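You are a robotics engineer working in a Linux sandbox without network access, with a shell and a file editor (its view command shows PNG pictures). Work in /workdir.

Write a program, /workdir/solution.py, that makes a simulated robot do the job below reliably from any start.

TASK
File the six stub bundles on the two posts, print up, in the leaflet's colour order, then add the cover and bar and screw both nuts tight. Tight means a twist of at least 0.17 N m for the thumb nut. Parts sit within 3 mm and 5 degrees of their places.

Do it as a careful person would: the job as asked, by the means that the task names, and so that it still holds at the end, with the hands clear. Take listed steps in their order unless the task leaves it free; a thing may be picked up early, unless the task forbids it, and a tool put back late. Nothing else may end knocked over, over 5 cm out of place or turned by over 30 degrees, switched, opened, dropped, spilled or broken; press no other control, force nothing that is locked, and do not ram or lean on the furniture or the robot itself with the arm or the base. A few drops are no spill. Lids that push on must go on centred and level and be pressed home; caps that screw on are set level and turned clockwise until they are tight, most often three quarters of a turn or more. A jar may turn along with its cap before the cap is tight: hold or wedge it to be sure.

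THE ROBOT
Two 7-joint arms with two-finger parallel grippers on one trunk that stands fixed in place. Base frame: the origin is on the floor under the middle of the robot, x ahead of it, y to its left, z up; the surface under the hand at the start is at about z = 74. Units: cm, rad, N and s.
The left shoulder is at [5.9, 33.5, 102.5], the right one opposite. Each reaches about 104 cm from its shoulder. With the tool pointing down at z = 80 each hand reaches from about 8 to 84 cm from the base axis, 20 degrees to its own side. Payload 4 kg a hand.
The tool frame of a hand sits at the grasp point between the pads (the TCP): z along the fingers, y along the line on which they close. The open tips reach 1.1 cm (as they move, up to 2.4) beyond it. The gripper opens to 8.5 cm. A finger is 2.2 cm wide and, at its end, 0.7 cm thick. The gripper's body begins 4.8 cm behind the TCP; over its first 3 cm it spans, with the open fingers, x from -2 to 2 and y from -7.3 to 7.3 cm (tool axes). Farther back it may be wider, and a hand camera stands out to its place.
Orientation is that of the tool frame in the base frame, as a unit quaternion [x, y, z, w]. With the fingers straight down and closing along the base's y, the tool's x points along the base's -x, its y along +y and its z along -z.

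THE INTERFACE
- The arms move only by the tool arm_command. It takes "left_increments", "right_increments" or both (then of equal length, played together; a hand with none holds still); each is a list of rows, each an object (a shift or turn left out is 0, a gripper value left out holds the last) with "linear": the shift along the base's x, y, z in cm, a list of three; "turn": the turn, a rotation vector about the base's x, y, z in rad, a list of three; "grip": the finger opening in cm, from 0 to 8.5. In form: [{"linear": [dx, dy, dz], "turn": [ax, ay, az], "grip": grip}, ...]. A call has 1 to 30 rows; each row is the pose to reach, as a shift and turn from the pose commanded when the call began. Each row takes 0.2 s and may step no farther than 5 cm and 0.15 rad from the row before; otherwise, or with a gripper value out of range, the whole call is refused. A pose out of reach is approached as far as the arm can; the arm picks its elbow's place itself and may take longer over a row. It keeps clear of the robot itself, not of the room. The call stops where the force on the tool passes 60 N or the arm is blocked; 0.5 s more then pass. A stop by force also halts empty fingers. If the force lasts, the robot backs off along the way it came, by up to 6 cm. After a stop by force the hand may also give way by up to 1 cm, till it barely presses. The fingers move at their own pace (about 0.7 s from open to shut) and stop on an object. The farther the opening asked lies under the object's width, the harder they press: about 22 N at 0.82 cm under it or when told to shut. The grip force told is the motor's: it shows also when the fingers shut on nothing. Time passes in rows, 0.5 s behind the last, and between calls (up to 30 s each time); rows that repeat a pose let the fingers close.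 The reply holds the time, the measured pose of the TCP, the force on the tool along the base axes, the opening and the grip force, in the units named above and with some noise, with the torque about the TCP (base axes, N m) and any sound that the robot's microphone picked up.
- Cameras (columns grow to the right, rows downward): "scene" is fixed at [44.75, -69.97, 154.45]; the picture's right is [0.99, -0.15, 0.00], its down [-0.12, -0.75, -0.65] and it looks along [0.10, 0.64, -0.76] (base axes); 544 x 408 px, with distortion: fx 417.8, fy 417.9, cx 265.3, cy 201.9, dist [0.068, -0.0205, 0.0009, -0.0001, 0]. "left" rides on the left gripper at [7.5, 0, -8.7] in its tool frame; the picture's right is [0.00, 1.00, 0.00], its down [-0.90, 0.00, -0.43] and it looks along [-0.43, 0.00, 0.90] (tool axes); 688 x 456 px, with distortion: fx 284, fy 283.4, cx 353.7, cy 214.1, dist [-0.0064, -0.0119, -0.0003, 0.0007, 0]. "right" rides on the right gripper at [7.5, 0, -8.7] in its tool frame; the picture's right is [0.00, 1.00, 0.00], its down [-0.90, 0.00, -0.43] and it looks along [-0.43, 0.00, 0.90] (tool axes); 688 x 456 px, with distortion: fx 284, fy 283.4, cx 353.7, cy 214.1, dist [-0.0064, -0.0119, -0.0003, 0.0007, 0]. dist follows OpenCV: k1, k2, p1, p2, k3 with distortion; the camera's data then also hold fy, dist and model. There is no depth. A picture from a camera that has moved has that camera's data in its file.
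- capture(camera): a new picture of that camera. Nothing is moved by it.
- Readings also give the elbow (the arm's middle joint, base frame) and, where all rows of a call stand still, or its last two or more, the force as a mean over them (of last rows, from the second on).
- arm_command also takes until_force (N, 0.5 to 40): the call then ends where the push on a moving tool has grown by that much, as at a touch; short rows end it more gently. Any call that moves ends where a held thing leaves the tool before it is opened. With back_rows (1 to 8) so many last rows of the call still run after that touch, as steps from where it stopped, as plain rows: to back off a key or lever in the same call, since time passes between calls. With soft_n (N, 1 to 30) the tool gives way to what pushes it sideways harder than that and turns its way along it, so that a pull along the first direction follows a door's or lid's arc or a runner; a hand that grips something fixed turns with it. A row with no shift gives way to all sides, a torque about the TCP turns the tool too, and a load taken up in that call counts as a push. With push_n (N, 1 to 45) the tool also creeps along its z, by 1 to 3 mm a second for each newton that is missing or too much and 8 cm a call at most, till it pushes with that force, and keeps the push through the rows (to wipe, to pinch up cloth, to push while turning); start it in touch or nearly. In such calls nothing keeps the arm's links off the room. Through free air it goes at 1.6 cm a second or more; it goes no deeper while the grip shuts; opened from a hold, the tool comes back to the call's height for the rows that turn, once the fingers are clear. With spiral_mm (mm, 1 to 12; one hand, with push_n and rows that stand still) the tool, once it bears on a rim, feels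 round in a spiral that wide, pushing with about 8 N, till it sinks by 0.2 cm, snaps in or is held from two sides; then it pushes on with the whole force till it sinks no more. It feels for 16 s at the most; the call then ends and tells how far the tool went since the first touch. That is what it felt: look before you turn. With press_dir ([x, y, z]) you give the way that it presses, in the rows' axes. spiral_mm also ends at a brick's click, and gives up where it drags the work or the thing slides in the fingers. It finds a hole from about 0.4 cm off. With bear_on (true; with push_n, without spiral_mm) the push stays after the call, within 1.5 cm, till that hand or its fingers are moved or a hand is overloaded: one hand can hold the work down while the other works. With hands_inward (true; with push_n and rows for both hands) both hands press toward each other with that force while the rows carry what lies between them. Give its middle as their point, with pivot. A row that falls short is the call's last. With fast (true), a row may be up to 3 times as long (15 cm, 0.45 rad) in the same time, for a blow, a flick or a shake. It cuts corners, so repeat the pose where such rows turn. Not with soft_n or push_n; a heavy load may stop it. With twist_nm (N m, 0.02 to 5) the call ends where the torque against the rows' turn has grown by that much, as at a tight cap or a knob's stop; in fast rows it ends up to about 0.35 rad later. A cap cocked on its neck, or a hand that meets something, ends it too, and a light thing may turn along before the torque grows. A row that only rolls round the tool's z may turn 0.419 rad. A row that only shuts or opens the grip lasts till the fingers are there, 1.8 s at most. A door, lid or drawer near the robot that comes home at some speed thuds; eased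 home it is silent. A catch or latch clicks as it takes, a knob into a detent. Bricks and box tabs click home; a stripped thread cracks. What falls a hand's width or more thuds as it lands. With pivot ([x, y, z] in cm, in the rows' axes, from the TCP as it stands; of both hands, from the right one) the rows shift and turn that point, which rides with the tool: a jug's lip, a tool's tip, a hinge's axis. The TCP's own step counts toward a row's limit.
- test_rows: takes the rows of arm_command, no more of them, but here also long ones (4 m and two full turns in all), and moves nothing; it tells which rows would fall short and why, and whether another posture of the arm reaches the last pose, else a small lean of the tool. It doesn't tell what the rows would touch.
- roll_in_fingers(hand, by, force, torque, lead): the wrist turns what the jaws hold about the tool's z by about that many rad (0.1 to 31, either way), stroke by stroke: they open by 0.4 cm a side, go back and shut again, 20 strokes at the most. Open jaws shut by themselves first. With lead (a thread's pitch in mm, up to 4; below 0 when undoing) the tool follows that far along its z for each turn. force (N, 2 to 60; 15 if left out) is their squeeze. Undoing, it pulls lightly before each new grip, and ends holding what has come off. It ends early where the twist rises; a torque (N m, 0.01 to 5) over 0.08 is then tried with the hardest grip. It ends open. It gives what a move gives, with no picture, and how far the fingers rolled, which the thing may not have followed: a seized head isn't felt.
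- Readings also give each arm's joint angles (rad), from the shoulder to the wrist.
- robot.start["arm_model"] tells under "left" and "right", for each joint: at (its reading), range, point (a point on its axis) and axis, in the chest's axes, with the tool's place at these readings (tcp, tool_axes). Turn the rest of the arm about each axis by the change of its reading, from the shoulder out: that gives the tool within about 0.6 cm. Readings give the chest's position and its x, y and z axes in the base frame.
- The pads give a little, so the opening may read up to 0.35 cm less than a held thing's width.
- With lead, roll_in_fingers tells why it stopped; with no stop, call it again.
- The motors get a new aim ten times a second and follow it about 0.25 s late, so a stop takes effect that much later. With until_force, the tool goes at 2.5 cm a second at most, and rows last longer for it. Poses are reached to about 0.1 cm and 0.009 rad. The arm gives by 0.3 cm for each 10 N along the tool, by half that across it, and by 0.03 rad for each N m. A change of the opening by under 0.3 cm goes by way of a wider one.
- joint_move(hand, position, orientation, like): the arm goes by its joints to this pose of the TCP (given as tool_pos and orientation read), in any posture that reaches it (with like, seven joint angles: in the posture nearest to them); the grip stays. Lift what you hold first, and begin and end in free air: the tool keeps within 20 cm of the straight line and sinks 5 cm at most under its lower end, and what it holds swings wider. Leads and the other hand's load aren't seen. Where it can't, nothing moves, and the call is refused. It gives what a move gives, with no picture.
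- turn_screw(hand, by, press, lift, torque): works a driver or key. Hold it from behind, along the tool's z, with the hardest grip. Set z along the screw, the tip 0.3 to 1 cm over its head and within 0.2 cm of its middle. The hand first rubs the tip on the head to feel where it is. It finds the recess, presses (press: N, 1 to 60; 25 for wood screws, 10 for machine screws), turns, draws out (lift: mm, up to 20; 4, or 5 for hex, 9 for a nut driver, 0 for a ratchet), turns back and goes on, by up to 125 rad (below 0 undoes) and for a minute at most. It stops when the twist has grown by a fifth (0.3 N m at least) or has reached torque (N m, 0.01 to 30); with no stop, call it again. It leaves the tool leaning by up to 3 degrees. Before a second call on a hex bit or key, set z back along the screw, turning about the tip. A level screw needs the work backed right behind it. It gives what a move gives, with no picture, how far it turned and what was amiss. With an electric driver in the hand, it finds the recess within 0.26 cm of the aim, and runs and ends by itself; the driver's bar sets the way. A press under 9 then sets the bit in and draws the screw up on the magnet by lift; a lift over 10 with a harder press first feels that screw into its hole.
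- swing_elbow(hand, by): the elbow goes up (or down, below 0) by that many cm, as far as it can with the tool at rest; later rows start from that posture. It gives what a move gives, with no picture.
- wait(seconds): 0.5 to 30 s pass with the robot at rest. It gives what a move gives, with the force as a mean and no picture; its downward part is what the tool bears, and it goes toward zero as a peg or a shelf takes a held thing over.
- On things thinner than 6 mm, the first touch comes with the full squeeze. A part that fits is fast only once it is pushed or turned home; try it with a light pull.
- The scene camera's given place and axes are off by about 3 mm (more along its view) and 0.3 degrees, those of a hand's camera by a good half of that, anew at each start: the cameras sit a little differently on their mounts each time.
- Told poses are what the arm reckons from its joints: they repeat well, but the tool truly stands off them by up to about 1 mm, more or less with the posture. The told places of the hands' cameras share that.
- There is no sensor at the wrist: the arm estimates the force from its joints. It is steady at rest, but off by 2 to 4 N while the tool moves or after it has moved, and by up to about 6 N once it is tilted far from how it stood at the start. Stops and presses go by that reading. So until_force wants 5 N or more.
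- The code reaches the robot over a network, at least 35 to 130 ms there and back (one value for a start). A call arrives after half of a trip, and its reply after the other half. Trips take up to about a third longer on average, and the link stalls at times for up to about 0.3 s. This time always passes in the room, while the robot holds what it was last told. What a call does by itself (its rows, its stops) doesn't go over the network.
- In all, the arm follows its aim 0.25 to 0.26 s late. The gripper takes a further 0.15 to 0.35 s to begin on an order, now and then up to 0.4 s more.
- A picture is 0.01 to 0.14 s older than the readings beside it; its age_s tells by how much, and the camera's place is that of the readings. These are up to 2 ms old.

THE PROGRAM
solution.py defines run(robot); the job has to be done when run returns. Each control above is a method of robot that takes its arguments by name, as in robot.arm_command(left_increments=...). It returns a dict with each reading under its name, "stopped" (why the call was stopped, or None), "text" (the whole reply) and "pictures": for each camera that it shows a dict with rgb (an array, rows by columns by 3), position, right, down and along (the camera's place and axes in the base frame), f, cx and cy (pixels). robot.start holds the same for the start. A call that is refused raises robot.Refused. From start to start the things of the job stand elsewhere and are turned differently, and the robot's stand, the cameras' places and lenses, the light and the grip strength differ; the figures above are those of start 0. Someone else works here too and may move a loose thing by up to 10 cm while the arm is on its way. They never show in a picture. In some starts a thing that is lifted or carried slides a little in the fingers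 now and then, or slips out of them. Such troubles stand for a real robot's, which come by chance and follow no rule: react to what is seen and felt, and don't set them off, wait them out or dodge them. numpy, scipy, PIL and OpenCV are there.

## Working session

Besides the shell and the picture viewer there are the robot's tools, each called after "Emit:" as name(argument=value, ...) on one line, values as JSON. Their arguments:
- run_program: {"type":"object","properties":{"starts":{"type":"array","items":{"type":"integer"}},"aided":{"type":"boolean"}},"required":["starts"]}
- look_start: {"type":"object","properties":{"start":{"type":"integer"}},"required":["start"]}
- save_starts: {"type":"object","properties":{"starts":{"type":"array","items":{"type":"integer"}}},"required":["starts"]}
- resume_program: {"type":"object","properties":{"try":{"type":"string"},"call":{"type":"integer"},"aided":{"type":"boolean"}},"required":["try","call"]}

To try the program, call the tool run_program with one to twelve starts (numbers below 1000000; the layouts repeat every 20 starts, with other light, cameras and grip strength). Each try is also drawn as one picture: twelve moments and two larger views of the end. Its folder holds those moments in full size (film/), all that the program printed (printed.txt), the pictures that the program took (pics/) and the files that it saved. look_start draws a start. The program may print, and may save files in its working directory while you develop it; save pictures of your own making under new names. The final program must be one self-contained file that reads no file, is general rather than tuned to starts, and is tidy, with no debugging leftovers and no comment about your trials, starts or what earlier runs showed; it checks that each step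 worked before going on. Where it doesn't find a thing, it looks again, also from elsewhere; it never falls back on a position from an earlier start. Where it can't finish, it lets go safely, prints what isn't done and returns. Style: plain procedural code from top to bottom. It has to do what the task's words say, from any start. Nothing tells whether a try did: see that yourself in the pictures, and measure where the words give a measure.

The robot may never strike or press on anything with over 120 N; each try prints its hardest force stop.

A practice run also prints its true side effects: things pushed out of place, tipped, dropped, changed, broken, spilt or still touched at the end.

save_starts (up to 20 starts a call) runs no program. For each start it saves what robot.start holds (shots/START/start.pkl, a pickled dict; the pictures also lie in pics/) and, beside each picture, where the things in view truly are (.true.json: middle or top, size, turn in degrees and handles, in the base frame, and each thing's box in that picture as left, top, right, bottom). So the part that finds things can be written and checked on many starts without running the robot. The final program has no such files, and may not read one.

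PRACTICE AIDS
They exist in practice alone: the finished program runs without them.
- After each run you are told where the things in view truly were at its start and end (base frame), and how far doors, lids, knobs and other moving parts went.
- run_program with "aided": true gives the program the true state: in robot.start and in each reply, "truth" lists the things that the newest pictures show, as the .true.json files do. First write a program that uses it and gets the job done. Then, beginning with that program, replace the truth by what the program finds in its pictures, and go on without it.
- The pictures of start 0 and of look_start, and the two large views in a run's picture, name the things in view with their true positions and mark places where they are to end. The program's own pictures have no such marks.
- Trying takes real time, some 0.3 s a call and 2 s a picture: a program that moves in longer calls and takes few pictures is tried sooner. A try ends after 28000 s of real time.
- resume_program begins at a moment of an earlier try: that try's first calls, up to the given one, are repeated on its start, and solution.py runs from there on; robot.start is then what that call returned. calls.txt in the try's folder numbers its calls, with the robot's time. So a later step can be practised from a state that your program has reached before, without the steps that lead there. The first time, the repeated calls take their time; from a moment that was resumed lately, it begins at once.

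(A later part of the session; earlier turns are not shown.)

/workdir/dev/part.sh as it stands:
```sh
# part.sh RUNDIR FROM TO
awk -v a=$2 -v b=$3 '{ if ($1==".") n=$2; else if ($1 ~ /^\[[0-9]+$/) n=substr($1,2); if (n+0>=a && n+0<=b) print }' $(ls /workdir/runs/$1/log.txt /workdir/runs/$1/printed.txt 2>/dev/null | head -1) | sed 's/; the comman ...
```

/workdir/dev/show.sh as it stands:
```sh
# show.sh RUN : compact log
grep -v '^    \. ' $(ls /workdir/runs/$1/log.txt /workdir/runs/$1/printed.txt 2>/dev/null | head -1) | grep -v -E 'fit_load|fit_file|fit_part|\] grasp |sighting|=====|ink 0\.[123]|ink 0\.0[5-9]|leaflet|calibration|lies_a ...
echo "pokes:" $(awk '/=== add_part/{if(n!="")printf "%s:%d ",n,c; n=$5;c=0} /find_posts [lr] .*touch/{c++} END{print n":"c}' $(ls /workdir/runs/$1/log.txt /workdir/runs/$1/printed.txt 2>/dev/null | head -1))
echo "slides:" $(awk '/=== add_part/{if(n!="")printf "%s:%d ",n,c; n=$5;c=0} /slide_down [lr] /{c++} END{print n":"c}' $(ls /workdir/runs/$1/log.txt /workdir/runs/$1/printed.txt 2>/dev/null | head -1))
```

Emit:
run_program(starts=[220,221,223,225,228,231], aided=true)

```text
start 220: the program ran to its end; ended at 650 s after 403 calls; force stops 0; side effects: none; picture: runs/027_start220/film.png
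truly, at the start (base frame, cm): two-post bill file middle [45.7, 3.1, 78.4], turned -161.0 degrees; blue stub bundle middle [71.0, -33.0, 74.4], turned 55.0 degrees; yellow stub bundle middle [62.5, 14.0, 74.4], turned -92.0 degrees; orange stub bundle middle [67.6, -3.7, 74.4], turned -120.0 degrees; green stub bundle middle [49.3, 31.9, 74.4], turned -165.0 degrees; pink stub bundle middle [45.5, 17.7, 74.4], turned 13.0 degrees; purple stub bundle middle [46.7, -33.9, 74.4], turned 32.0 degrees; red file cover middle [77.8, 19.4, 75.3], turned -117.0 degrees; clamp bar middle [84.1, 16.1, 75.4], turned -117.0 degrees; thumb nut middle [76.9, 5.0, 74.7], turned -15.0 degrees; thumb nut middle [55.8, -9.2, 74.7], turned 117.0 degrees; cover rest middle [80.2, 18.1, 74.6], turned -117.0 degrees
truly, at the end (base frame, cm): two-post bill file middle [45.7, 3.2, 78.4], turned -161.0 degrees; blue stub bundle middle [45.6, 3.2, 75.8], turned -161.0 degrees; yellow stub bundle middle [45.7, 3.2, 76.7], turned -161.0 degrees; orange stub bundle middle [45.7, 3.1, 77.6], turned -161.0 degrees; green stub bundle middle [45.6, 3.1, 78.5], turned -161.0 degrees; pink stub bundle middle [45.6, 3.1, 79.4], turned -161.0 degrees; purple stub bundle middle [45.7, 3.2, 80.3], turned -161.0 degrees; red file cover middle [45.7, 3.1, 80.9], turned -161.0 degrees; clamp bar middle [46.2, 1.7, 81.3], turned -161.0 degrees; thumb nut middle [42.9, 0.5, 82.7], turned -18.0 degrees; thumb nut middle [49.5, 2.8, 82.7], turned 136.0 degrees
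Stopped: a nut did not come tight. Not on the file: nothing. Nuts not tight: 2.

start 221: the program ran to its end; ended at 592 s after 393 calls; force stops 0; side effects: none; picture: runs/027_start221/film.png
truly, at the start (base frame, cm): two-post bill file middle [72.0, -9.6, 78.4], turned 168.0 degrees; blue stub bundle middle [34.5, -34.0, 74.4], turned 37.0 degrees; yellow stub bundle middle [56.9, 11.9, 74.4], turned -86.0 degrees; orange stub bundle middle [68.5, -23.9, 74.4], turned -33.0 degrees; green stub bundle middle [59.9, 32.3, 74.4], turned -66.0 degrees; pink stub bundle middle [43.4, 12.4, 74.4], turned -75.0 degrees; purple stub bundle middle [46.0, -9.2, 74.4], turned -161.0 degrees; red file cover middle [71.6, 15.8, 75.3], turned -96.0 degrees; clamp bar middle [78.6, 15.0, 75.4], turned -96.0 degrees; thumb nut middle [57.8, -39.6, 74.7], turned 72.0 degrees; thumb nut middle [69.6, -37.8, 74.7], turned -121.0 degrees; cover rest middle [74.4, 15.5, 74.6], turned -96.0 degrees
truly, at the end (base frame, cm): two-post bill file middle [72.0, -9.6, 78.4], turned 168.0 degrees; blue stub bundle middle [72.1, -9.6, 75.8], turned 168.0 degrees; yellow stub bundle middle [72.0, -9.6, 76.7], turned 168.0 degrees; orange stub bundle middle [72.1, -9.6, 77.6], turned 168.0 degrees; green stub bundle middle [72.0, -9.6, 78.5], turned 168.0 degrees; pink stub bundle middle [71.9, -9.6, 79.4], turned 169.0 degrees; purple stub bundle middle [72.0, -9.6, 80.3], turned 169.0 degrees; red file cover middle [72.0, -9.6, 80.9], turned 169.0 degrees; clamp bar middle [71.8, -11.2, 81.3], turned 168.0 degrees; thumb nut middle [68.2, -10.5, 82.7], turned 86.0 degrees; thumb nut middle [75.1, -11.9, 82.7], turned -93.0 degrees
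Stopped: a nut did not come tight. Not on the file: nothing. Nuts not tight: 2.

start 223: the program ran to its end; ended at 650 s after 426 calls; force stops 0; side effects: none; picture: runs/027_start223/film.png
truly, at the start (base frame, cm): two-post bill file middle [41.0, 14.6, 78.4], turned -171.0 degrees; blue stub bundle middle [43.4, -36.0, 74.4], turned 14.0 degrees; yellow stub bundle middle [71.8, 33.7, 74.4], turned -170.0 degrees; orange stub bundle middle [66.8, -18.9, 74.4], turned -36.0 degrees; green stub bundle middle [54.5, 34.2, 74.4], turned -79.0 degrees; pink stub bundle middle [44.9, -4.2, 74.4], turned -11.0 degrees; purple stub bundle middle [45.8, -16.4, 74.4], turned -152.0 degrees; red file cover middle [66.2, 16.4, 75.3], turned -81.0 degrees; clamp bar middle [73.2, 17.5, 75.4], turned -81.0 degrees; thumb nut middle [58.2, 8.8, 74.7], turned -89.0 degrees; thumb nut middle [63.0, -40.7, 74.7], turned 135.0 degrees; cover rest middle [69.0, 16.9, 74.6], turned -81.0 degrees; filing leaflet middle [94.4, -8.1, 87.3], turned -94.0 degrees
truly, at the end (base frame, cm): two-post bill file middle [41.0, 14.6, 78.4], turned -171.0 degrees; blue stub bundle middle [41.0, 14.6, 75.8], turned -171.0 degrees; yellow stub bundle middle [40.9, 14.6, 76.7], turned -171.0 degrees; orange stub bundle middle [40.9, 14.5, 77.6], turned -171.0 degrees; green stub bundle middle [41.0, 14.6, 78.5], turned -171.0 degrees; pink stub bundle middle [41.0, 14.6, 79.4], turned -171.0 degrees; purple stub bundle middle [41.0, 14.5, 80.3], turned -171.0 degrees; red file cover middle [41.0, 14.6, 80.9], turned -171.0 degrees; clamp bar middle [41.3, 13.0, 81.3], turned 8.0 degrees; thumb nut middle [37.8, 12.4, 82.7], turned -96.0 degrees
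Stopped: a nut did not come tight. Not on the file: nothing. Nuts not tight: 2.

start 225: the program ran to its end; ended at 883 s after 496 calls; force stops 0; side effects: none; picture: runs/027_start225/film.png
truly, at the start (base frame, cm): two-post bill file middle [70.2, -7.8, 78.4], turned -24.0 degrees; blue stub bundle middle [66.2, -57.9, 74.4], turned -99.0 degrees; yellow stub bundle middle [65.5, 13.2, 74.4], turned -77.0 degrees; orange stub bundle middle [66.7, -33.9, 74.4], turned -85.0 degrees; green stub bundle middle [53.3, 34.9, 74.4], turned -1.0 degrees; pink stub bundle middle [50.6, 4.6, 74.4], turned -177.0 degrees; purple stub bundle middle [46.9, -17.1, 74.4], turned -74.0 degrees; red file cover middle [75.7, 16.8, 75.3], turned -89.0 degrees; clamp bar middle [82.8, 17.0, 75.4], turned -89.0 degrees; thumb nut middle [75.6, -22.5, 74.7], turned 55.0 degrees; thumb nut middle [77.2, -33.0, 74.7], turned 49.0 degrees
truly, at the end (base frame, cm): two-post bill file middle [70.2, -7.8, 78.4], turned -24.0 degrees; blue stub bundle middle [70.3, -7.8, 75.8], turned -24.0 degrees; yellow stub bundle middle [70.3, -7.8, 76.7], turned -24.0 degrees; orange stub bundle middle [70.3, -7.8, 77.6], turned -23.0 degrees; green stub bundle middle [70.3, -7.8, 78.5], turned -23.0 degrees; pink stub bundle middle [70.3, -7.8, 79.4], turned -24.0 degrees; purple stub bundle middle [70.2, -7.7, 80.3], turned -24.0 degrees; red file cover middle [70.2, -7.8, 80.9], turned -24.0 degrees; clamp bar middle [71.0, -6.3, 81.3], turned 156.0 degrees; thumb nut middle [67.7, -4.9, 82.7], turned 64.0 degrees; thumb nut middle [74.1, -7.7, 82.7], turned 63.0 degrees
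Stopped: a nut did not come tight. Not on the file: nothing. Nuts not tight: 2.

start 228: the program ran to its end; ended at 595 s after 355 calls; force stops 0; side effects: none; picture: runs/027_start228/film.png
truly, at the start (base frame, cm): two-post bill file middle [62.1, -12.8, 78.4], turned -105.0 degrees; blue stub bundle middle [70.4, -42.6, 74.4], turned 80.0 degrees; yellow stub bundle middle [60.8, 6.8, 74.4], turned -77.0 degrees; orange stub bundle middle [37.7, -31.8, 74.4], turned -127.0 degrees; green stub bundle middle [39.8, 15.6, 74.4], turned -84.0 degrees; pink stub bundle middle [43.6, -6.4, 74.4], turned -149.0 degrees; purple stub bundle middle [58.1, -32.2, 74.4], turned 100.0 degrees; red file cover middle [74.8, 14.7, 75.3], turned -115.0 degrees; clamp bar middle [81.2, 11.6, 75.4], turned -115.0 degrees; thumb nut middle [77.3, -9.1, 74.7], turned -84.0 degrees; thumb nut middle [78.2, -33.5, 74.7], turned -180.0 degrees
truly, at the end (base frame, cm): two-post bill file middle [62.1, -12.8, 78.4], turned -105.0 degrees; blue stub bundle middle [62.2, -12.8, 75.8], turned -104.0 degrees; yellow stub bundle middle [62.1, -12.8, 76.7], turned -104.0 degrees; orange stub bundle middle [62.1, -12.9, 77.6], turned -104.0 degrees; green stub bundle middle [62.1, -12.8, 78.5], turned -105.0 degrees; pink stub bundle middle [62.2, -12.8, 79.4], turned -105.0 degrees; purple stub bundle middle [62.0, -12.8, 80.3], turned -104.0 degrees; red file cover middle [62.1, -12.8, 80.9], turned -104.0 degrees; clamp bar middle [63.6, -13.1, 81.3], turned -105.0 degrees; thumb nut middle [64.5, -9.8, 82.7], turned -67.0 degrees; thumb nut middle [62.8, -16.6, 82.7], turned -167.0 degrees
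Stopped: a nut did not come tight. Not on the file: nothing. Nuts not tight: 2.

start 231: the program ran to its end; ended at 1330 s after 941 calls; force stops 0; side effects: none; picture: runs/027_start231/film.png
truly, at the start (base frame, cm): two-post bill file middle [67.6, -13.9, 78.4], turned -32.0 degrees; blue stub bundle middle [49.5, -44.6, 74.4], turned 1.0 degrees; yellow stub bundle middle [57.9, 5.5, 74.4], turned -102.0 degrees; orange stub bundle middle [46.8, -12.7, 74.4], turned 178.0 degrees; green stub bundle middle [78.2, 24.7, 74.4], turned 9.0 degrees; pink stub bundle middle [56.4, 24.2, 74.4], turned 115.0 degrees; purple stub bundle middle [42.2, -30.3, 74.4], turned -100.0 degrees; red file cover middle [73.9, 8.5, 75.3], turned -74.0 degrees; clamp bar middle [80.7, 10.5, 75.4], turned -74.0 degrees; thumb nut middle [54.3, -31.0, 74.7], turned -97.0 degrees; thumb nut middle [69.2, -31.2, 74.7], turned 143.0 degrees; cover rest middle [76.6, 9.3, 74.6], turned -74.0 degrees
truly, at the end (base frame, cm): two-post bill file middle [67.6, -13.9, 78.4], turned -32.0 degrees; blue stub bundle middle [67.6, -13.9, 75.8], turned -32.0 degrees; yellow stub bundle middle [67.6, -13.9, 76.7], turned -33.0 degrees; orange stub bundle middle [67.7, -13.9, 77.6], turned -32.0 degrees; green stub bundle middle [67.6, -13.8, 78.5], turned -32.0 degrees; pink stub bundle middle [67.7, -13.8, 79.4], turned -32.0 degrees; purple stub bundle middle [67.7, -13.8, 80.3], turned -32.0 degrees; red file cover middle [66.1, -18.0, 76.6], turned -32.0 degrees; clamp bar middle [80.7, 10.5, 75.4], turned -74.0 degrees; thumb nut middle [54.3, -31.0, 74.7], turned -97.0 degrees; thumb nut middle [69.2, -31.2, 74.7], turned 143.0 degrees
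Stopped: cover could not be put on the file. Not on the file: cover, bar, first nut, second nut. Nuts not tight: 2.
```

```bash
cd /workdir/dev; python t23.py 27; for s in 220 221 223 225 228; do echo == $s; bash show.sh 027_start$s | grep -v -E "pokes|slides|END|Stopped"; done
```

```text
26 [0.014 0.017 0.022 0.028 0.088]
0.01 027_start225 486 [ 0.   -0.01  0.  ] 1 1 
0.01 027_start228 326 [ 0.   -0.01  0.  ] 1 1 
0.01 027_start228 351 [-0.01  0.    0.  ] -1 0 ON POST
0.01 027_start221 389 [ 0.    0.   -0.01] -1 0 ON POST
0.01 027_start223 402 [ 0.    0.   -0.01] -1 0 ON POST
0.01 027_start223 416 [0.01 0.   0.  ] 1 1 
0.01 027_start221 328 [ 0.01  0.   -0.01] 5 0 
0.01 027_start221 312 [0.01 0.01 0.  ] 5 0 
0.01 027_start225 460 [ 0.01 -0.01  0.  ] 4 1 
0.01 027_start220 399 [ 0.   -0.01 -0.01] -1 0 ON POST
0.01 027_start228 333 [-0.01  0.    0.01] -1 0 ON POST
0.01 027_start225 492 [-0.01  0.01  0.  ] -1 0 ON POST
0.02 027_start223 422 [0.01 0.01 0.01] -1 0 ON POST
0.02 027_start221 370 [ 0.01 -0.01 -0.01] -1 0 ON POST
0.02 027_start221 383 [ 0.01  0.01 -0.01] 1 1 
0.02 027_start223 336 [ 0.01  0.01 -0.01] 1 1 
0.02 027_start220 381 [-0.02  0.01  0.  ] -1 0 ON POST
0.02 027_start220 394 [ 0.01 -0.02  0.  ] 1 1 
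0.02 027_start220 374 [0.02 0.   0.01] 1 1 
0.03 027_start225 473 [ 0.03  0.01 -0.01] -1 0 ON POST
0.11 027_start223 343 [-0.05 -0.05  0.08] -1 0 ON POST
0.57 027_start223 370 [-0.33 -0.01  0.46] -1 0 
[-0.05 -0.04 -0.03 -0.01 -0.01 -0.01  0.    0.01  0.04  0.04  0.06]
== 220
blue: it does not sit in the fingers as it should
[75 145s] AROUND blue ('(67.10 -38.64 74.96 y55.8 t0.4)', 'TRUE blue s [67.1, -38.7] top74.9 y56.0 t0')
yellow: it left the fingers
[113 199s] AROUND yellow ('(43.44 11.21 75.43 y-162.7 t7.1)', 'TRUE yellow [43.4, 11.2] top75.8 y-163.0 t8')
cover: it left the fingers
[242 417s] AROUND cover ('(78.34 19.42 75.45 y63.7 t1.5)', 'TRUE red fi [78.4, 19.3] top75.5 y-117.0 t0')
[260 442s] AROUND cover False
[281 475s] AROUND cover ('(78.88 19.23 75.43 y-116.3 t1.1)', 'TRUE red fi [78.9, 19.2] top75.5 y-116.0 t0')
[317 527s] AROUND bar ('(84.18 16.12 75.67 y62.7 t3.2)', 'TRUE clamp  [84.2, 16.1] top75.7 y-117.0 t0')
[365 603s] felt 75.38 lies_overturned
== 221
yellow: a finger came down on something
[102 176s] AROUND yellow ('(52.47 5.19 74.90 y-86.9 t0.1)', 'TRUE yellow [52.4, 5.3] top74.9 y-87.0 t0')
== 223
cover: the fingers did not close on it
[185 313s] AROUND cover ('(66.12 16.40 75.50 y-80.7 t2.5)', 'TRUE red fi [66.3, 16.4] top75.5 y-81.0 t0')
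cover: the fingers did not close on it
[213 362s] AROUND cover ('(66.15 16.45 75.51 y-80.8 t0.4)', 'TRUE red fi [66.3, 16.5] top75.5 y-81.0 t0')
[275 447s] felt 75.36 lies_overturned
[291 469s] felt 75.35 lies_overturned
[309 493s] felt 75.34 lies_overturned
[327 518s] felt 75.35 lies_overturned
first nut: it slid in the fingers
[356 555s] AROUND first nut ('(42.10 3.89 75.53 y-4.1 t0.6)', 'TRUE thumb  [42.2, 3.9] top75.4 y-96.0 t0')
[361 562s] felt 75.36 lies_overturned
first nut: it slid in the fingers
[383 590s] AROUND first nut ('(40.48 3.79 75.46 y7.2 t0.9)', 'TRUE thumb  [40.6, 3.8] top75.4 y-98.0 t0')
[388 597s] felt 75.35 lies_overturned
== 225
cover: it left the fingers
[214 350s] AROUND cover ('(68.26 14.60 74.46 y-88.6 t1.2)', 'TRUE red fi [68.2, 14.6] top74.3 y-89.0 t0')
cover: it jammed on the posts
[268 424s] AROUND cover ('(62.13 -17.97 74.31 y-30.4 t1.7)', 'TRUE red fi [62.1, -18.0] top74.3 y-30.0 t0')
bar: it left the fingers
[303 472s] AROUND bar ('(91.72 17.57 74.62 y70.3 t0.8)', 'TRUE clamp  [91.7, 17.6] top74.5 y-110.0 t180')
[303 472s] no grasp bar 0.1s
[303 472s] DRAG bar None 3.1s
[303 472s] SHOVE bar ('left', array([93.74, 26.25, 76.64]), array([89.89, 14.91, 76.57])) 9.5s
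[314 508s] AROUND bar ('(89.12 8.26 74.49 y77.5 t1.0)', 'TRUE clamp  [89.0, 8.3] top74.5 y-103.0 t180')
[314 508s] no grasp bar 0.0s
[314 508s] DRAG bar None 2.5s
bar: no hand can get at it
[322 526s] AROUND bar ('(89.11 8.21 74.54 y77.6 t2.0)', 'TRUE clamp  [89.0, 8.3] top74.5 y-103.0 t180')
[322 526s] no grasp bar 0.0s
[322 526s] DRAG bar None 2.6s
bar: no hand can get at it
[344 572s] AROUND bar ('(89.07 8.22 74.46 y77.0 t1.7)', 'TRUE clamp  [89.0, 8.3] top74.5 y-103.0 t180')
[344 572s] no grasp bar 0.0s
[344 572s] DRAG bar None 2.7s
bar: no hand can get at it
[352 594s] AROUND bar ('(88.99 8.18 74.58 y77.3 t0.9)', 'TRUE clamp  [89.0, 8.3] top74.5 y-103.0 t180')
[352 594s] DRAG bar None 2.6s
[352 594s] SHOVE bar ('right', array([86.56,  0.97, 76.75]), array([88.57, 12.18, 76.73])) 5.7s
[365 634s] AROUND bar ('(92.94 17.07 74.70 y59.2 t1.3)', 'TRUE clamp  [92.9, 17.0] top74.5 y-120.0 t180')
[365 634s] no grasp bar 0.0s
[365 634s] DRAG bar None 3.1s
[365 634s] SHOVE bar ('left', array([96.25, 24.98, 76.71]), array([90.57, 14.77, 76.66])) 10.7s
[376 671s] AROUND bar ('(88.95 8.45 74.61 y68.4 t0.7)', 'TRUE clamp  [89.0, 8.7] top74.5 y-112.0 t180')
[376 671s] no grasp bar 0.0s
[376 671s] DRAG bar None 2.7s
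[376 671s] SHOVE bar ('left', array([91.38, 17.09, 76.61]), array([86.92,  5.43, 76.53])) 6.2s
[387 706s] AROUND bar ('(86.32 0.76 74.60 y72.8 t3.4)', 'TRUE clamp  [87.9, 5.8] top74.5 y-110.0 t180')
[387 706s] no grasp bar 0.0s
[387 706s] DRAG bar None 2.6s
[387 706s] SHOVE bar ('left', array([87.97,  8.75, 76.52]), array([84.05, -3.66, 76.58])) 4.9s
[399 747s] AROUND bar ('(83.86 -10.74 74.61 y83.9 t1.1)', 'TRUE clamp  [83.9, -10.6] top74.5 y-97.0 t180')
[399 747s] no grasp bar 0.0s
[399 747s] DRAG bar ('right', array([84.36, -9.9 , 77.26]), array([ 83.58, -12.8 ,  77.26])) 0.6s
[402 756s] felt 74.51 work_free
[410 765s] AROUND bar ('(83.10 -13.36 74.48 y83.5 t1.5)', 'TRUE clamp  [83.1, -13.3] top74.5 y-96.0 t180')
[410 765s] no grasp bar 0.1s
[410 765s] DRAG bar ('right', array([ 83.73, -12.52,  77.23]), array([ 82.23, -15.12,  77.23])) 0.7s
[413 775s] felt 74.48 work_free
[421 784s] AROUND bar ('(81.76 -15.34 74.51 y83.6 t2.4)', 'TRUE clamp  [82.2, -15.1] top74.5 y-95.0 t180')
== 228
{'stopped': None, 'time_s': 83.8} [-0.03, -0.05, -0.05]
cover: it left the fingers
[194 331s] AROUND cover ('(74.57 14.77 75.47 y-114.8 t0.8)', 'TRUE red fi [74.6, 14.7] top75.5 y-115.0 t0')
cover: the fingers did not close on it
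[209 359s] AROUND cover ('(75.21 14.42 75.52 y-114.9 t1.1)', 'TRUE red fi [75.2, 14.4] top75.5 y-115.0 t0')
cover: the fingers did not close on it
[237 418s] AROUND cover ('(75.61 14.29 75.42 y65.1 t1.4)', 'TRUE red fi [75.6, 14.2] top75.5 y-115.0 t0')
[317 546s] felt 75.37 lies_overturned
```

```bash
cd /workdir/dev; bash show.sh 027_start231
```

```text
blue: it left the fingers
[76 143s] AROUND blue ('(49.56 -44.61 74.86 y1.3 t0.5)', 'TRUE blue s [49.5, -44.6] top74.9 y1.0 t0')
cover: it left the fingers
[250 414s] AROUND cover False
[286 462s] AROUND cover False
[322 509s] AROUND cover False
cover: it is nowhere to be seen
[360 557s] AROUND cover False
[396 601s] AROUND cover False
cover: it is nowhere to be seen
[448 676s] AROUND cover False
cover: it is nowhere to be seen
[486 723s] AROUND cover False
cover: it is nowhere to be seen
[524 772s] AROUND cover False
cover: it is nowhere to be seen
[562 822s] AROUND cover False
[598 868s] AROUND cover False
cover: it is nowhere to be seen
[650 942s] AROUND cover False
[686 988s] AROUND cover False
cover: it is nowhere to be seen
[724 1036s] AROUND cover False
cover: it is nowhere to be seen
[762 1085s] AROUND cover False
cover: it is nowhere to be seen
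[800 1136s] AROUND cover False
[836 1186s] AROUND cover False
cover: it is nowhere to be seen
[874 1236s] AROUND cover False
[910 1286s] AROUND cover False
cover: it is nowhere to be seen
Stopped: cover could not be put on the file. Not on the file: cover, bar, first nut, second nut. Nuts not tight: 2.
[941 1330s] END
pokes: blue:0 yellow:0 orange:0 green:0 pink:0 purple:0 cover:0
slides: blue:1 yellow:1 orange:1 green:1 pink:1 purple:1 cover:0
```

View /workdir/runs/027_start231/film.png

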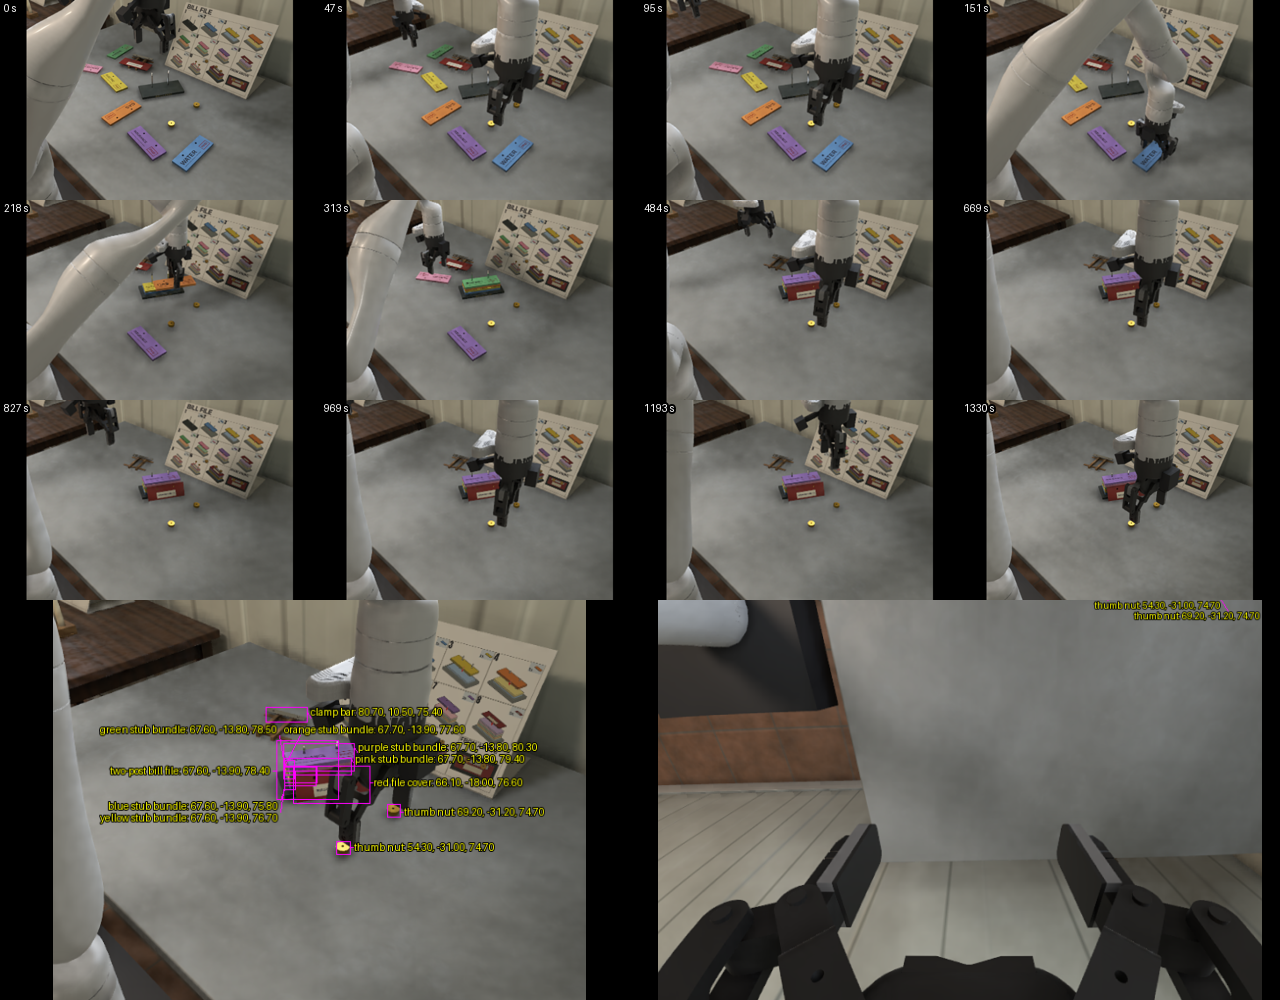

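```bash
cd /workdir/dev; for s in 220 223 225 228 231; do echo == $s; grep -n -B9 -E "^cover: (it left|the fingers did)" ../runs/027_start$s/log.txt | cut -d- -f2- | sed 's/; the commanded.*//; s/^    //; s/ (left hand)//; s/ (right hand)//; s/Tz[^ ]* q7=[^ ]* //' | grep -v -E "approach>|park>|=====" | cut -c1-170; done
```

```text
== 220
[226 397s] fit_part cover (77.74 19.45 75.38 y-117.0 t0.1) b0.97 moved 0.15 TRUE red fi [77.8, 19.4] top75.5 y-117.0 t0
[226 397s] grasp cover left [77.76 19.49 77.15] lean [ 3.06 -1.56  0.  ] yaw -117 0.0s
[226 397s] ink 0.058
. 227 pick_up>travel l [77.68, 19.37, 78.42] w7.16 g0 F[-1.3, 1.1, -1.3] 398.6s  
. 228 carry>pick_up l [77.82, 19.45, 77.18] w7.16 g0 F[-0.2, -0.2, 0.1] 400.2s  
. 229 close_on>set_grip l [77.88, 19.47, 77.21] w5.80 g12 F[-0.5, 0.0, 0.8] 402.2s  
[230 402s] fit_load cover held [-0.2   0.01  1.78] [ 0.22 -3.05  0.03] (77.85 19.38 75.43 y-117.2 t0.4) TRUE red fi [77.9, 19.4] top75.5 y-117.0 t0
. 231 carry>pick_up l [77.83, 19.55, 80.69] w5.80 g12 F[-1.0, 1.0, -1.4] 403.6s  
. 232 look_beside_load>travel l [77.68, 19.69, 83.79] w5.12 g0 F[-0.5, 2.0, -7.2] 404.7s stopped in row 3: the held thing left the tool
279:cover: it left the fingers
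== 223
[171 295s] grasp cover left [66.09 16.68 77.13] lean [ 0. -0.  0.] yaw 99 0.0s
[173 298s] fit_part cover (66.08 16.33 75.48 y-80.8 t0.1) b1.00 moved 0.35 TRUE red fi [66.2, 16.4] top75.5 y-81.0 t0
[173 298s] grasp cover left [66.08 16.33 77.13] lean [ 0. -0.  0.] yaw 99 0.0s
[173 298s] ink 0.068
. 174 pick_up>travel l [66.07, 16.37, 78.33] w7.08 g0 F[1.9, 1.0, 0.1] 299.5s  
. 175 carry>pick_up l [66.1, 16.33, 77.15] w7.08 g0 F[1.3, 0.5, -0.7] 300.9s  
. 176 close_on>set_grip l [66.21, 16.29, 77.45] w5.20 g0 F[1.7, -1.6, 3.2] 302.4s  
214:cover: the fingers did not close on it
-
[185 313s] AROUND cover ('(66.12 16.40 75.50 y-80.7 t2.5)', 'TRUE red fi [66.3, 16.4] top75.5 y-81.0 t0')
[185 313s] grasp cover left [66.12 16.4  77.13] lean [ 0. -0.  0.] yaw 99 0.0s
[187 316s] fit_part cover (66.16 16.36 75.48 y-80.9 t0.1) b1.00 moved 0.07 TRUE red fi [66.3, 16.4] top75.5 y-81.0 t0
[187 316s] grasp cover left [66.16 16.36 77.13] lean [ 0. -0.  0.] yaw 99 0.0s
[187 316s] ink 0.071
. 188 pick_up>travel l [66.16, 16.38, 78.39] w7.08 g0 F[1.3, 0.2, -0.7] 317.0s  
. 189 carry>pick_up l [66.16, 16.36, 77.13] w7.08 g0 F[1.8, -1.1, 0.3] 318.6s  
. 190 close_on>set_grip l [66.26, 16.32, 77.45] w5.20 g1 F[1.6, -1.4, 4.3] 320.0s  
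233:cover: the fingers did not close on it
== 225
[198 332s] fit_part cover (75.80 16.79 75.51 y-88.8 t0.0) b1.00 moved 0.14 TRUE red fi [75.7, 16.8] top75.5 y-89.0 t0
[198 332s] grasp cover left [75.8  16.79 77.14] lean [ 0. -0.  0.] yaw 91 0.2s
[198 332s] ink 0.080
. 199 pick_up>travel l [75.76, 16.79, 78.43] w7.12 g0 F[1.6, 0.1, -0.5] 333.3s  
. 200 carry>pick_up l [75.8, 16.79, 77.13] w7.12 g0 F[-0.6, 0.5, 1.7] 334.9s  
. 201 close_on>set_grip l [75.81, 16.79, 77.17] w5.80 g22 F[-0.4, 0.6, 2.1] 336.0s  
[202 336s] fit_load cover held [ 0.   -0.01  1.66] [   0.37    0.11 -179.85] (75.82 16.78 75.51 y-88.7 t0.1) TRUE red fi [75.7, 16.8] top75.5 y-89.0 t0
. 203 carry>pick_up l [75.77, 16.81, 80.65] w5.80 g22 F[1.7, -0.2, 0.1] 337.3s  
. 204 put_down>travel l [65.71, 13.43, 79.69] w5.20 g0 F[0.5, -0.3, 1.4] 339.5s stopped in row 4: the held thing left the tool
248:cover: it left the fingers
== 228
[177 304s] fit_part cover (74.77 14.71 75.50 y-114.9 t0.1) b0.99 moved 0.08 TRUE red fi [74.8, 14.7] top75.5 y-115.0 t0
[177 304s] grasp cover left [74.75 14.67 77.19] lean [-3.12  1.45  0.  ] yaw -115 0.0s
[177 304s] ink 0.078
. 178 pick_up>travel l [74.76, 14.66, 78.54] w7.11 g0 F[0.2, 0.1, 0.2] 305.6s  
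. 179 carry>pick_up l [74.79, 14.65, 77.22] w7.11 g0 F[0.0, -0.1, 0.3] 307.3s  
. 180 close_on>set_grip l [74.8, 14.65, 77.23] w5.80 g18 F[0.3, -0.7, 0.5] 309.2s  
[181 309s] fit_load cover held [ 0.12 -0.03  1.75] [ 0.14  3.54 -0.1 ] (74.79 14.67 75.48 y-114.9 t0.2) TRUE red fi [74.8, 14.7] top75.5 y-115.0 t0
. 182 carry>pick_up l [74.81, 14.69, 78.19] w5.12 g0 F[0.0, 1.9, 1.2] 310.5s stopped in row 3: the held thing left the tool
221:cover: it left the fingers
-
. 191 look_at>travel l [66.17, 24.9, 91.32] w8.51 g0 F[-0.2, 0.6, 0.5] 328.3s  
. 193 look_at>travel l [70.92, 2.13, 91.45] w8.51 g0 F[0.0, 0.4, -0.9] 330.6s  
[194 331s] sighting cover (74.56 14.77 75.46 y-114.8 t0.0) 0.1s
[194 331s] AROUND cover ('(74.57 14.77 75.47 y-114.8 t0.8)', 'TRUE red fi [74.6, 14.7] top75.5 y-115.0 t0')
[194 331s] grasp cover left [74.53 14.74 77.14] lean [-3.47  0.67  0.  ] yaw -115 0.0s
. 196 pick_up>travel l [74.53, 14.78, 78.36] w7.11 g0 F[-0.1, 0.1, 1.2] 335.0s  
. 197 carry>pick_up l [74.57, 14.71, 77.22] w7.11 g0 F[0.5, 0.1, 1.1] 336.6s  
. 198 close_on>set_grip l [74.64, 14.62, 77.68] w4.23 g0 F[-1.1, 0.9, 2.3] 338.6s stopped in row 1: the held thing left the tool
239:cover: the fingers did not close on it
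-
. 206 look_at>travel l [64.42, 23.52, 92.57] w8.51 g0 F[-0.6, -0.1, -1.1] 356.7s  
. 208 look_at>travel l [72.56, 2.33, 92.99] w8.51 g0 F[-0.2, -0.2, 0.6] 359.0s  
[209 359s] sighting cover (75.21 14.40 75.40 y-114.9 t0.0) 0.2s
[209 359s] AROUND cover ('(75.21 14.42 75.52 y-114.9 t1.1)', 'TRUE red fi [75.2, 14.4] top75.5 y-115.0 t0')
[209 359s] grasp cover left [75.17 14.4  77.19] lean [-3.7   0.46  0.  ] yaw -115 0.0s
. 211 pick_up>travel l [75.15, 14.47, 78.41] w7.11 g0 F[0.2, 0.9, 1.0] 363.1s  
. 212 carry>pick_up l [75.12, 14.33, 77.19] w7.11 g0 F[-0.4, 1.3, -0.4] 364.8s  
. 213 close_on>set_grip l [75.23, 14.36, 77.48] w5.24 g0 F[-0.4, 0.1, 3.3] 366.0s  
256:cover: the fingers did not close on it
== 231
. 234 carry>pick_up r [62.06, 7.99, 75.58] w7.08 g0 F[0.6, -1.9, 0.8] 397.7s stopped in row 9: touch
. 235 carry>pick_up r [62.08, 7.99, 75.89] w7.08 g0 F[1.5, -1.4, -0.4] 398.5s  
. 236 close_on>set_grip r [62.08, 7.98, 75.93] w5.80 g23 F[0.9, -1.7, 1.1] 399.9s  
[237 400s] fit_load cover held [-0.01  0.    1.64] [-0.   -0.06  0.36] (62.08 7.97 74.29 y-90.0 t0.1) TRUE red fi [62.1, 7.9] top74.3 y-90.0 t0
. 238 carry>pick_up r [62.04, 7.94, 79.49] w5.80 g23 F[0.6, -1.1, -1.0] 401.2s  
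. 239 look_beside_load>travel r [63.49, -24.23, 86.56] w5.80 g23 F[0.2, -1.7, -0.6] 404.2s  
[240 404s] fit_load cover held [-0.01 -0.    1.66] [-0.18 -0.21  0.35] (63.48 -24.23 84.90 y-32.4 t0.2) TRUE red fi [63.5, -24.3] top85.0 y-32.0 t0
[240 404s] fit_file (67.67 -13.82 75.44 y-32.5 t0.0) b0.80 moved 0.02 TRUE two-po [67.6, -13.9] top82.8 y-32.0 t0
. 241 carry>find_posts r [66.56, -15.97, 86.37] w5.12 g0 F[-1.6, -0.1, -0.9] 405.7s stopped in row 3: the held thing left the tool
293:cover: it left the fingers
```

```bash
cd /workdir/dev; sed -n 216,431p s1_vision.py
```

```text
def colour_match(view, name, pose, beyond=0.0):
    """The share of the part's colour just inside its outline, less so many times the share outside it."""
    kind, like = kind_of(name), likeness(view, name)
    return mean_over(view, like, pose, rim(kind, -0.35)) - beyond * mean_over(view, like, pose, rim(kind, 1.3))


def fit_part(view, name, guess, heights=(0.0,), room=1.0):
    """The pose of a part that lies near the guess, and the belief in it from 0 to 1."""
    kind, model = kind_of(name), outline(kind_of(name))
    step = np.clip(length(camera_pose(view)[:3, 3] - guess[:3, 3]) / 90, 0.15, 0.3)
    yaws = [0] if kind == "nut" else span(0.12, step / 7)
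    changes = lattice(span(room, step), span(room, step), [0], [0], [0], yaws)
    eye = camera_pose(view)[:3, 3]
    sight = (guess[:3, 3] - eye) / (guess[2, 3] - eye[2])
    pose = best_match(view, rim(kind), np.vstack([nudged(frame(sight * h) @ guess, changes) for h in heights]))
    doubt = [1.0, 1.0, 0.25, 0.005, 0.005, 0.2]
    if kind in ("bundle", "cover"):
        pose = refine([view], rim(kind), pose, doubt)[0]
        pose = max(pose, pose @ flat(yaw=np.pi), key=lambda way: marks(view, kind, way))
    pose, support = refine([view], model, pose, doubt)
    mouths = [pose, raised(pose, NUT_COLLAR_HEIGHT)] if kind == "nut" else [pose]
    marked = np.clip(max(marks(view, kind, mouth) for mouth in mouths) / 0.2, 0, 1)
    return pose, support * marked * np.clip(colour_match(view, name, pose, 0.5 * (kind != "bar")) / 0.7, 0, 1)


def level_below(view, height, cell):
    """A grid of points at this height, in rows along x, that covers the table below the camera."""
    eye = camera_pose(view)[:3, 3]
    xs, ys = np.arange(15, 102, cell), eye[1] + span(1.2 * (eye[2] - height), cell)
    return lattice(xs, ys, [height]).reshape(len(xs), len(ys), 3).swapaxes(0, 1)


def likely_places(view, name, height, count):
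    """Rough poses at which the part's top face may lie at this height, by its colour and outline."""
    kind, cell = kind_of(name), 0.25 if kind_of(name) in ("bar", "nut") else 0.5
    points = level_below(view, height, cell)
    pixels, seen = project(view, points), visible(view, points)
    colour = cv2.GaussianBlur(sample(likeness(view, name), pixels) * seen, (0, 0), 0.8)
    if colour.sum() * cell ** 2 < 0.3 * SIZE[kind][0] * SIZE[kind][1]:
        return []
    edges = edge_directions(cv2.GaussianBlur(sample(view["rgb"], pixels), (0, 0), 0.8) * 0.12 / cell)
    edges = edges * seen[..., None]
    model, half = rim(kind), int((np.hypot(*SIZE[kind][:2]) / 2 + 2) / cell)
    yaws = [0.0] if kind == "nut" else np.arange(0, np.pi, cell / 3.5)
    responses = np.zeros((len(yaws),) + colour.shape, np.float32)
    for response, yaw in zip(responses, yaws):
        twice = 2 * (np.arctan2(model[:, 4], model[:, 3]) + yaw)
        probes = [(colour, rim(kind, -0.5), 1.0), (colour, rim(kind, 1.0), 0.0 if kind == "bar" else -1.0),
                  (edges[..., 0], model, np.cos(twice)), (edges[..., 1], model, np.sin(twice))]
        for image, where, weight in probes[:2] if kind in ("bundle", "cover") else probes:
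            template = np.zeros((2 * half + 1, 2 * half + 1), np.float32)
            cells = (apply(flat(yaw=yaw), where[:, :3]) / cell).round().astype(int) + half
            np.add.at(template, (cells[:, 1], cells[:, 0]), weight / len(where))
            response += cv2.filter2D(image, -1, template, borderType=cv2.BORDER_CONSTANT)
    best, places = responses.max(0), []
    while len(places) < count and best.max() > 0.3:
        at = np.unravel_index(best.argmax(), best.shape)
        places.append(flat(*points[at], yaws[responses[:, at[0], at[1]].argmax()]))
        best[length(points - points[at]) < 2.0] = 0
    return places


# ---------------------------------------------------------------- parts that lie askew

def corners_of(kind):
    a, b, thickness = SIZE[kind]
    if kind == "nut":
        depths = NUT_COLLAR_HEIGHT / 2, thickness - NUT_COLLAR_HEIGHT / 2
        return np.vstack([circle((0, 0), a / 2, 12)[:, :3] - UP * depth for depth in depths])
    return lattice([-a / 2, a / 2], [-b / 2, b / 2], [0, -thickness])


def other_face(kind, pose):
    return pose @ frame(-UP * SIZE[kind][2], DOWN)


def height_over(supports, points):
    """For each set of points, its least height over the boxes that stand beneath it."""
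    heights = []
    for middle, half in supports:
        local = apply(inverse(middle), points)
        heights.append(np.where((np.abs(local[..., :2]) < half[:2] - 0.4).all(-1), local[..., 2] - half[2], 99))
    return np.min(heights, (0, -1))


def search(kind, misfit, eye, ground, yaws, supports):
    """The resting pose with the least misfit near the line from the eye to a point of the ground, and that misfit."""
    random, count, (a, b, thickness) = np.random.default_rng(0), len(yaws), SIZE[kind]
    body = np.vstack([corners_of(kind), lattice(span(a * 0.35, 1.3), [-0.35 * b, 0.35 * b], [-thickness])])
    sight = (eye - ground) / (eye - ground)[2]
    starts = ground + sight * random.uniform(0, FILE_HEIGHT, (count, 1))
    supports = [solid for solid in supports if box_distance(solid, starts).min() < a / 2 + 4]
    pitches = random.uniform(-0.9, 0.9, count) * random.choice([0, 0.5, 1], count)
    rolls = random.choice([0, 0, np.pi / 2], count) + random.normal(0, 0.07 * b, count)
    poses = np.repeat(frame()[None], count, 0)
    poses[:, :3, :3] = Rotation.from_euler("ZYX", np.c_[yaws, pitches, rolls]).as_matrix()
    poses[:, :3, 3] = starts + poses[:, :3, 0] * random.normal(0, a / 10, (count, 1)) + poses[:, :3, 2] * thickness / 2
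    poses[:, :3, 3] -= sight * height_over(supports, apply(poses, body))[:, None]
    for scale in 0.9 ** np.arange(28):
        gaps = height_over(supports, apply(poses, body))
        misfits = misfit(poses) + 0.5 * np.clip(-gaps - 0.2, 0, None) + 0.05 * np.clip(gaps - 0.2, 0, 2)
        best = poses[misfits.argsort()[:20]]
        steps = random.normal(size=(300, 7)) * (random.random((300, 7)) < 0.4) * scale
        poses = nudged(np.repeat(best, 15, 0), steps[:, :6] * [0.6, 0.4, 0.4, 0.8 / b, 1.5 / a, 0.8 / a])
        poses[:, :3, 3] += sight * steps[:, 6:]
        poses = np.vstack([best, poses])
    return max(best[0], other_face(kind, best[0]), key=lambda pose: pose[2, 2]), misfits.min()


def patches(view, name):
    """The borders of the picture's patches of the part's colour; a nut's glare would run into anything white."""
    kind = kind_of(name)
    mask = (likeness(view, "brass" if kind == "nut" else name) * ~view["masked"]).astype(np.uint8)
    mask = cv2.morphologyEx(cv2.medianBlur(mask, 3), cv2.MORPH_CLOSE, np.ones((7, 7), np.uint8))
    borders = cv2.findContours(mask, cv2.RETR_EXTERNAL, cv2.CHAIN_APPROX_NONE)[0]
    return [border[:, 0] for border in borders if cv2.contourArea(border) > 25 * SIZE[kind][0]]


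def coloured_fits(views, name, table, supports):
    """Poses at which the part's silhouette fills patches of its colour in all the views, each with its misfit."""
    kind, ways = kind_of(name), circle((0, 0), 1, 24)[:, :2].T
    ground = lattice(np.arange(15, 102, 0.5), span(65, 0.5), [table + 0.3])
    views = [(view, patches(view, name)) for view in views]
    eye, ground_pixels = camera_pose(views[0][0])[:3, 3], project(views[0][0], ground)
    for patch in sorted(views[0][1], key=len)[::-1][:8]:
        off = length(ground_pixels - patch.mean(0))
        middle = ground[off.argmin()]
        sight = middle + np.arange(FILE_HEIGHT)[:, None] * (eye - middle) / (eye - middle)[2]
        seen = [(view, min(found, key=lambda other: length(other.mean(0) - project(view, sight)).min()
                           + 20 * abs(np.log(len(other) / len(patch)))))
                for view, found in views if found and not sample(view["masked"], project(view, sight[1]))]
        if off.min() > 10 or len(seen) < 2:
            continue

        def misfit(poses):
            corners = apply(poses, corners_of(kind))
            errors = [(project(view, corners) @ ways).max(1) - (border @ ways).max(0) for view, border in seen]
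            # The worst view counts for less, as the part may be half hidden in it. A nut seldom rests half tipped.
            total = np.average(np.sort(np.log1p(np.square(errors) / 6.25).mean(2), 0), 0, [1, 1, 0.3][:len(seen)])
            return total + 0.25 * (kind == "nut") * np.sin(np.pi * poses[:, 2, 2] ** 2)

        yield search(kind, misfit, eye, middle, span(np.pi / 2, 0.002), supports)


def hole_pairs(view, height):
    """Rough poses of the bar, seen as if at this height, from the clearest pairs of small dark spots."""
    points = level_below(view, height, 0.15)
    value = sample(view["hsv"][..., 2] * ~view["masked"], project(view, points)) + 0.05
    darkness = 1 - value / cv2.erode(value, cv2.circle(np.zeros((9, 9), np.uint8), (4, 4), 4, 1))
    darkness *= sample(likeness(view, "bar"), project(view, points + [0.5, 0, 0]))
    spots, pairs = [], []
    while len(spots) < 25 and darkness.max() > 0.2:
        spot = points[np.unravel_index(darkness.argmax(), darkness.shape)]
        pairs += [((spot + other) / 2, other - spot) for other in spots if 4.5 < length(other - spot) < 11]
        spots.append(spot)
        darkness[length(points - spot) < 1.0] = 0
    return [flat(*middle, np.arctan2(way[1], way[0])) for middle, way in pairs[:4]]


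def bar_fits(views, name, table, supports):
    """Poses at which the views show the edges and the holes of the bar, each with its misfit."""
    top, thickness = rim(name)[::2], SIZE[name][2]
    model = np.vstack([top, top - [0, 0, thickness, 0, 0, 0]])
    faces = np.repeat([UP, -UP], len(top), 0), np.cross(model[:, 3:], UP)
    halves = np.array([model[:, 0] < 0, model[:, 0] > 0], float).T
    spots = np.array([(x + step, y, 0) for step in (0, -0.8, 0.8) for x, y in HOLES[name]])

    def misfit(poses):
        scores, sightings = 0, 0
        for view in views:
            eye = apply(inverse(poses), camera_pose(view)[None, :3, 3])
            shown = np.any([((eye - model[:, :3]) * normals).sum(-1) > 0 for normals in faces], 0)
            points = apply(poses, spots - UP * thickness * (eye[..., 2:] < 0))
            _, saturation, value = np.moveaxis(sample(view["hsv"], project(view, np.split(points, 3, 1))), -1, 0)
            holes = np.clip(2.5 * (1 - value[0] / value[1:].min(0)), 0, 1) * (saturation[1:] < 0.5).mean(0)
            edges = (edge_match(view, model, poses) * shown) @ halves / np.maximum(shown @ halves, 1)
            seen = visible(view, points[:, :2] + 0.2 * UP)
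            scores += np.array([edges * (saturation[1:] < 0.27).mean(0), holes]) * seen
            sightings += seen
        edges, holes = scores / np.maximum(sightings, 2)
        return 1 - 0.6 * edges.mean(1) - 0.4 * holes.min(1) + 0.1 * np.abs(poses[:, 2, 1] * poses[:, 2, 2])

    eye = camera_pose(views[0])[:3, 3]
    for guess in hole_pairs(views[0], table + thickness) + likely_places(views[0], name, table + thickness, 4):
        pose, least = search(name, misfit, eye, guess[:3, 3], yaw_of(guess) + span(0.05, 0.0001), supports)
        # Edges without holes will do only on bare table, since the other things have straight edges too.
        alone = all(box_distance(solid, [*pose[:2, 3], table]) > 3.5 for solid in supports[1:])
        if least < 0.4 or (alone and pose[2, 3] < table + 2.5):
            yield pose, least


# ---------------------------------------------------------------- the file and the leaflet

def stack_height(stack):
    return sum(SIZE[kind_of(name)][2] for name in stack if kind_of(name) != "nut")


def plates_of(stack):
    return [name for name in stack if kind_of(name) in ("bundle", "cover")]


def file_outline(job, view, pose):
    """The edges of the base and the flanks of the bare posts that this camera sees past the stack."""
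    eye = apply(inverse(pose), camera_pose(view)[:3, 3])
    base, pile = rim("file"), stack_height(plates_of(job["stack"]))
    model = [base, base[trust(view, base, pose) < 1] - [0, 0, SIZE["file"][2] - 0.2, 0, 0, 0]]
    for x, y in [place for post, place in enumerate(POSTS) if post not in job["nutted"]]:
        aside = POST_RADIUS * unit(np.cross(UP, [x, y, 0] - eye))
        heights = np.linspace(POST_HEIGHT - 0.35, stack_height(job["stack"]) + 0.3, 8)
        model.append([np.r_[[x, y, z] + side * aside, UP] for side in (-1, 1) for z in heights])
    model = np.vstack(model)
    return model[~box_hides(box(flat(z=pile), (15.6, 6.0, pile)), eye, model[:, :3])]
```

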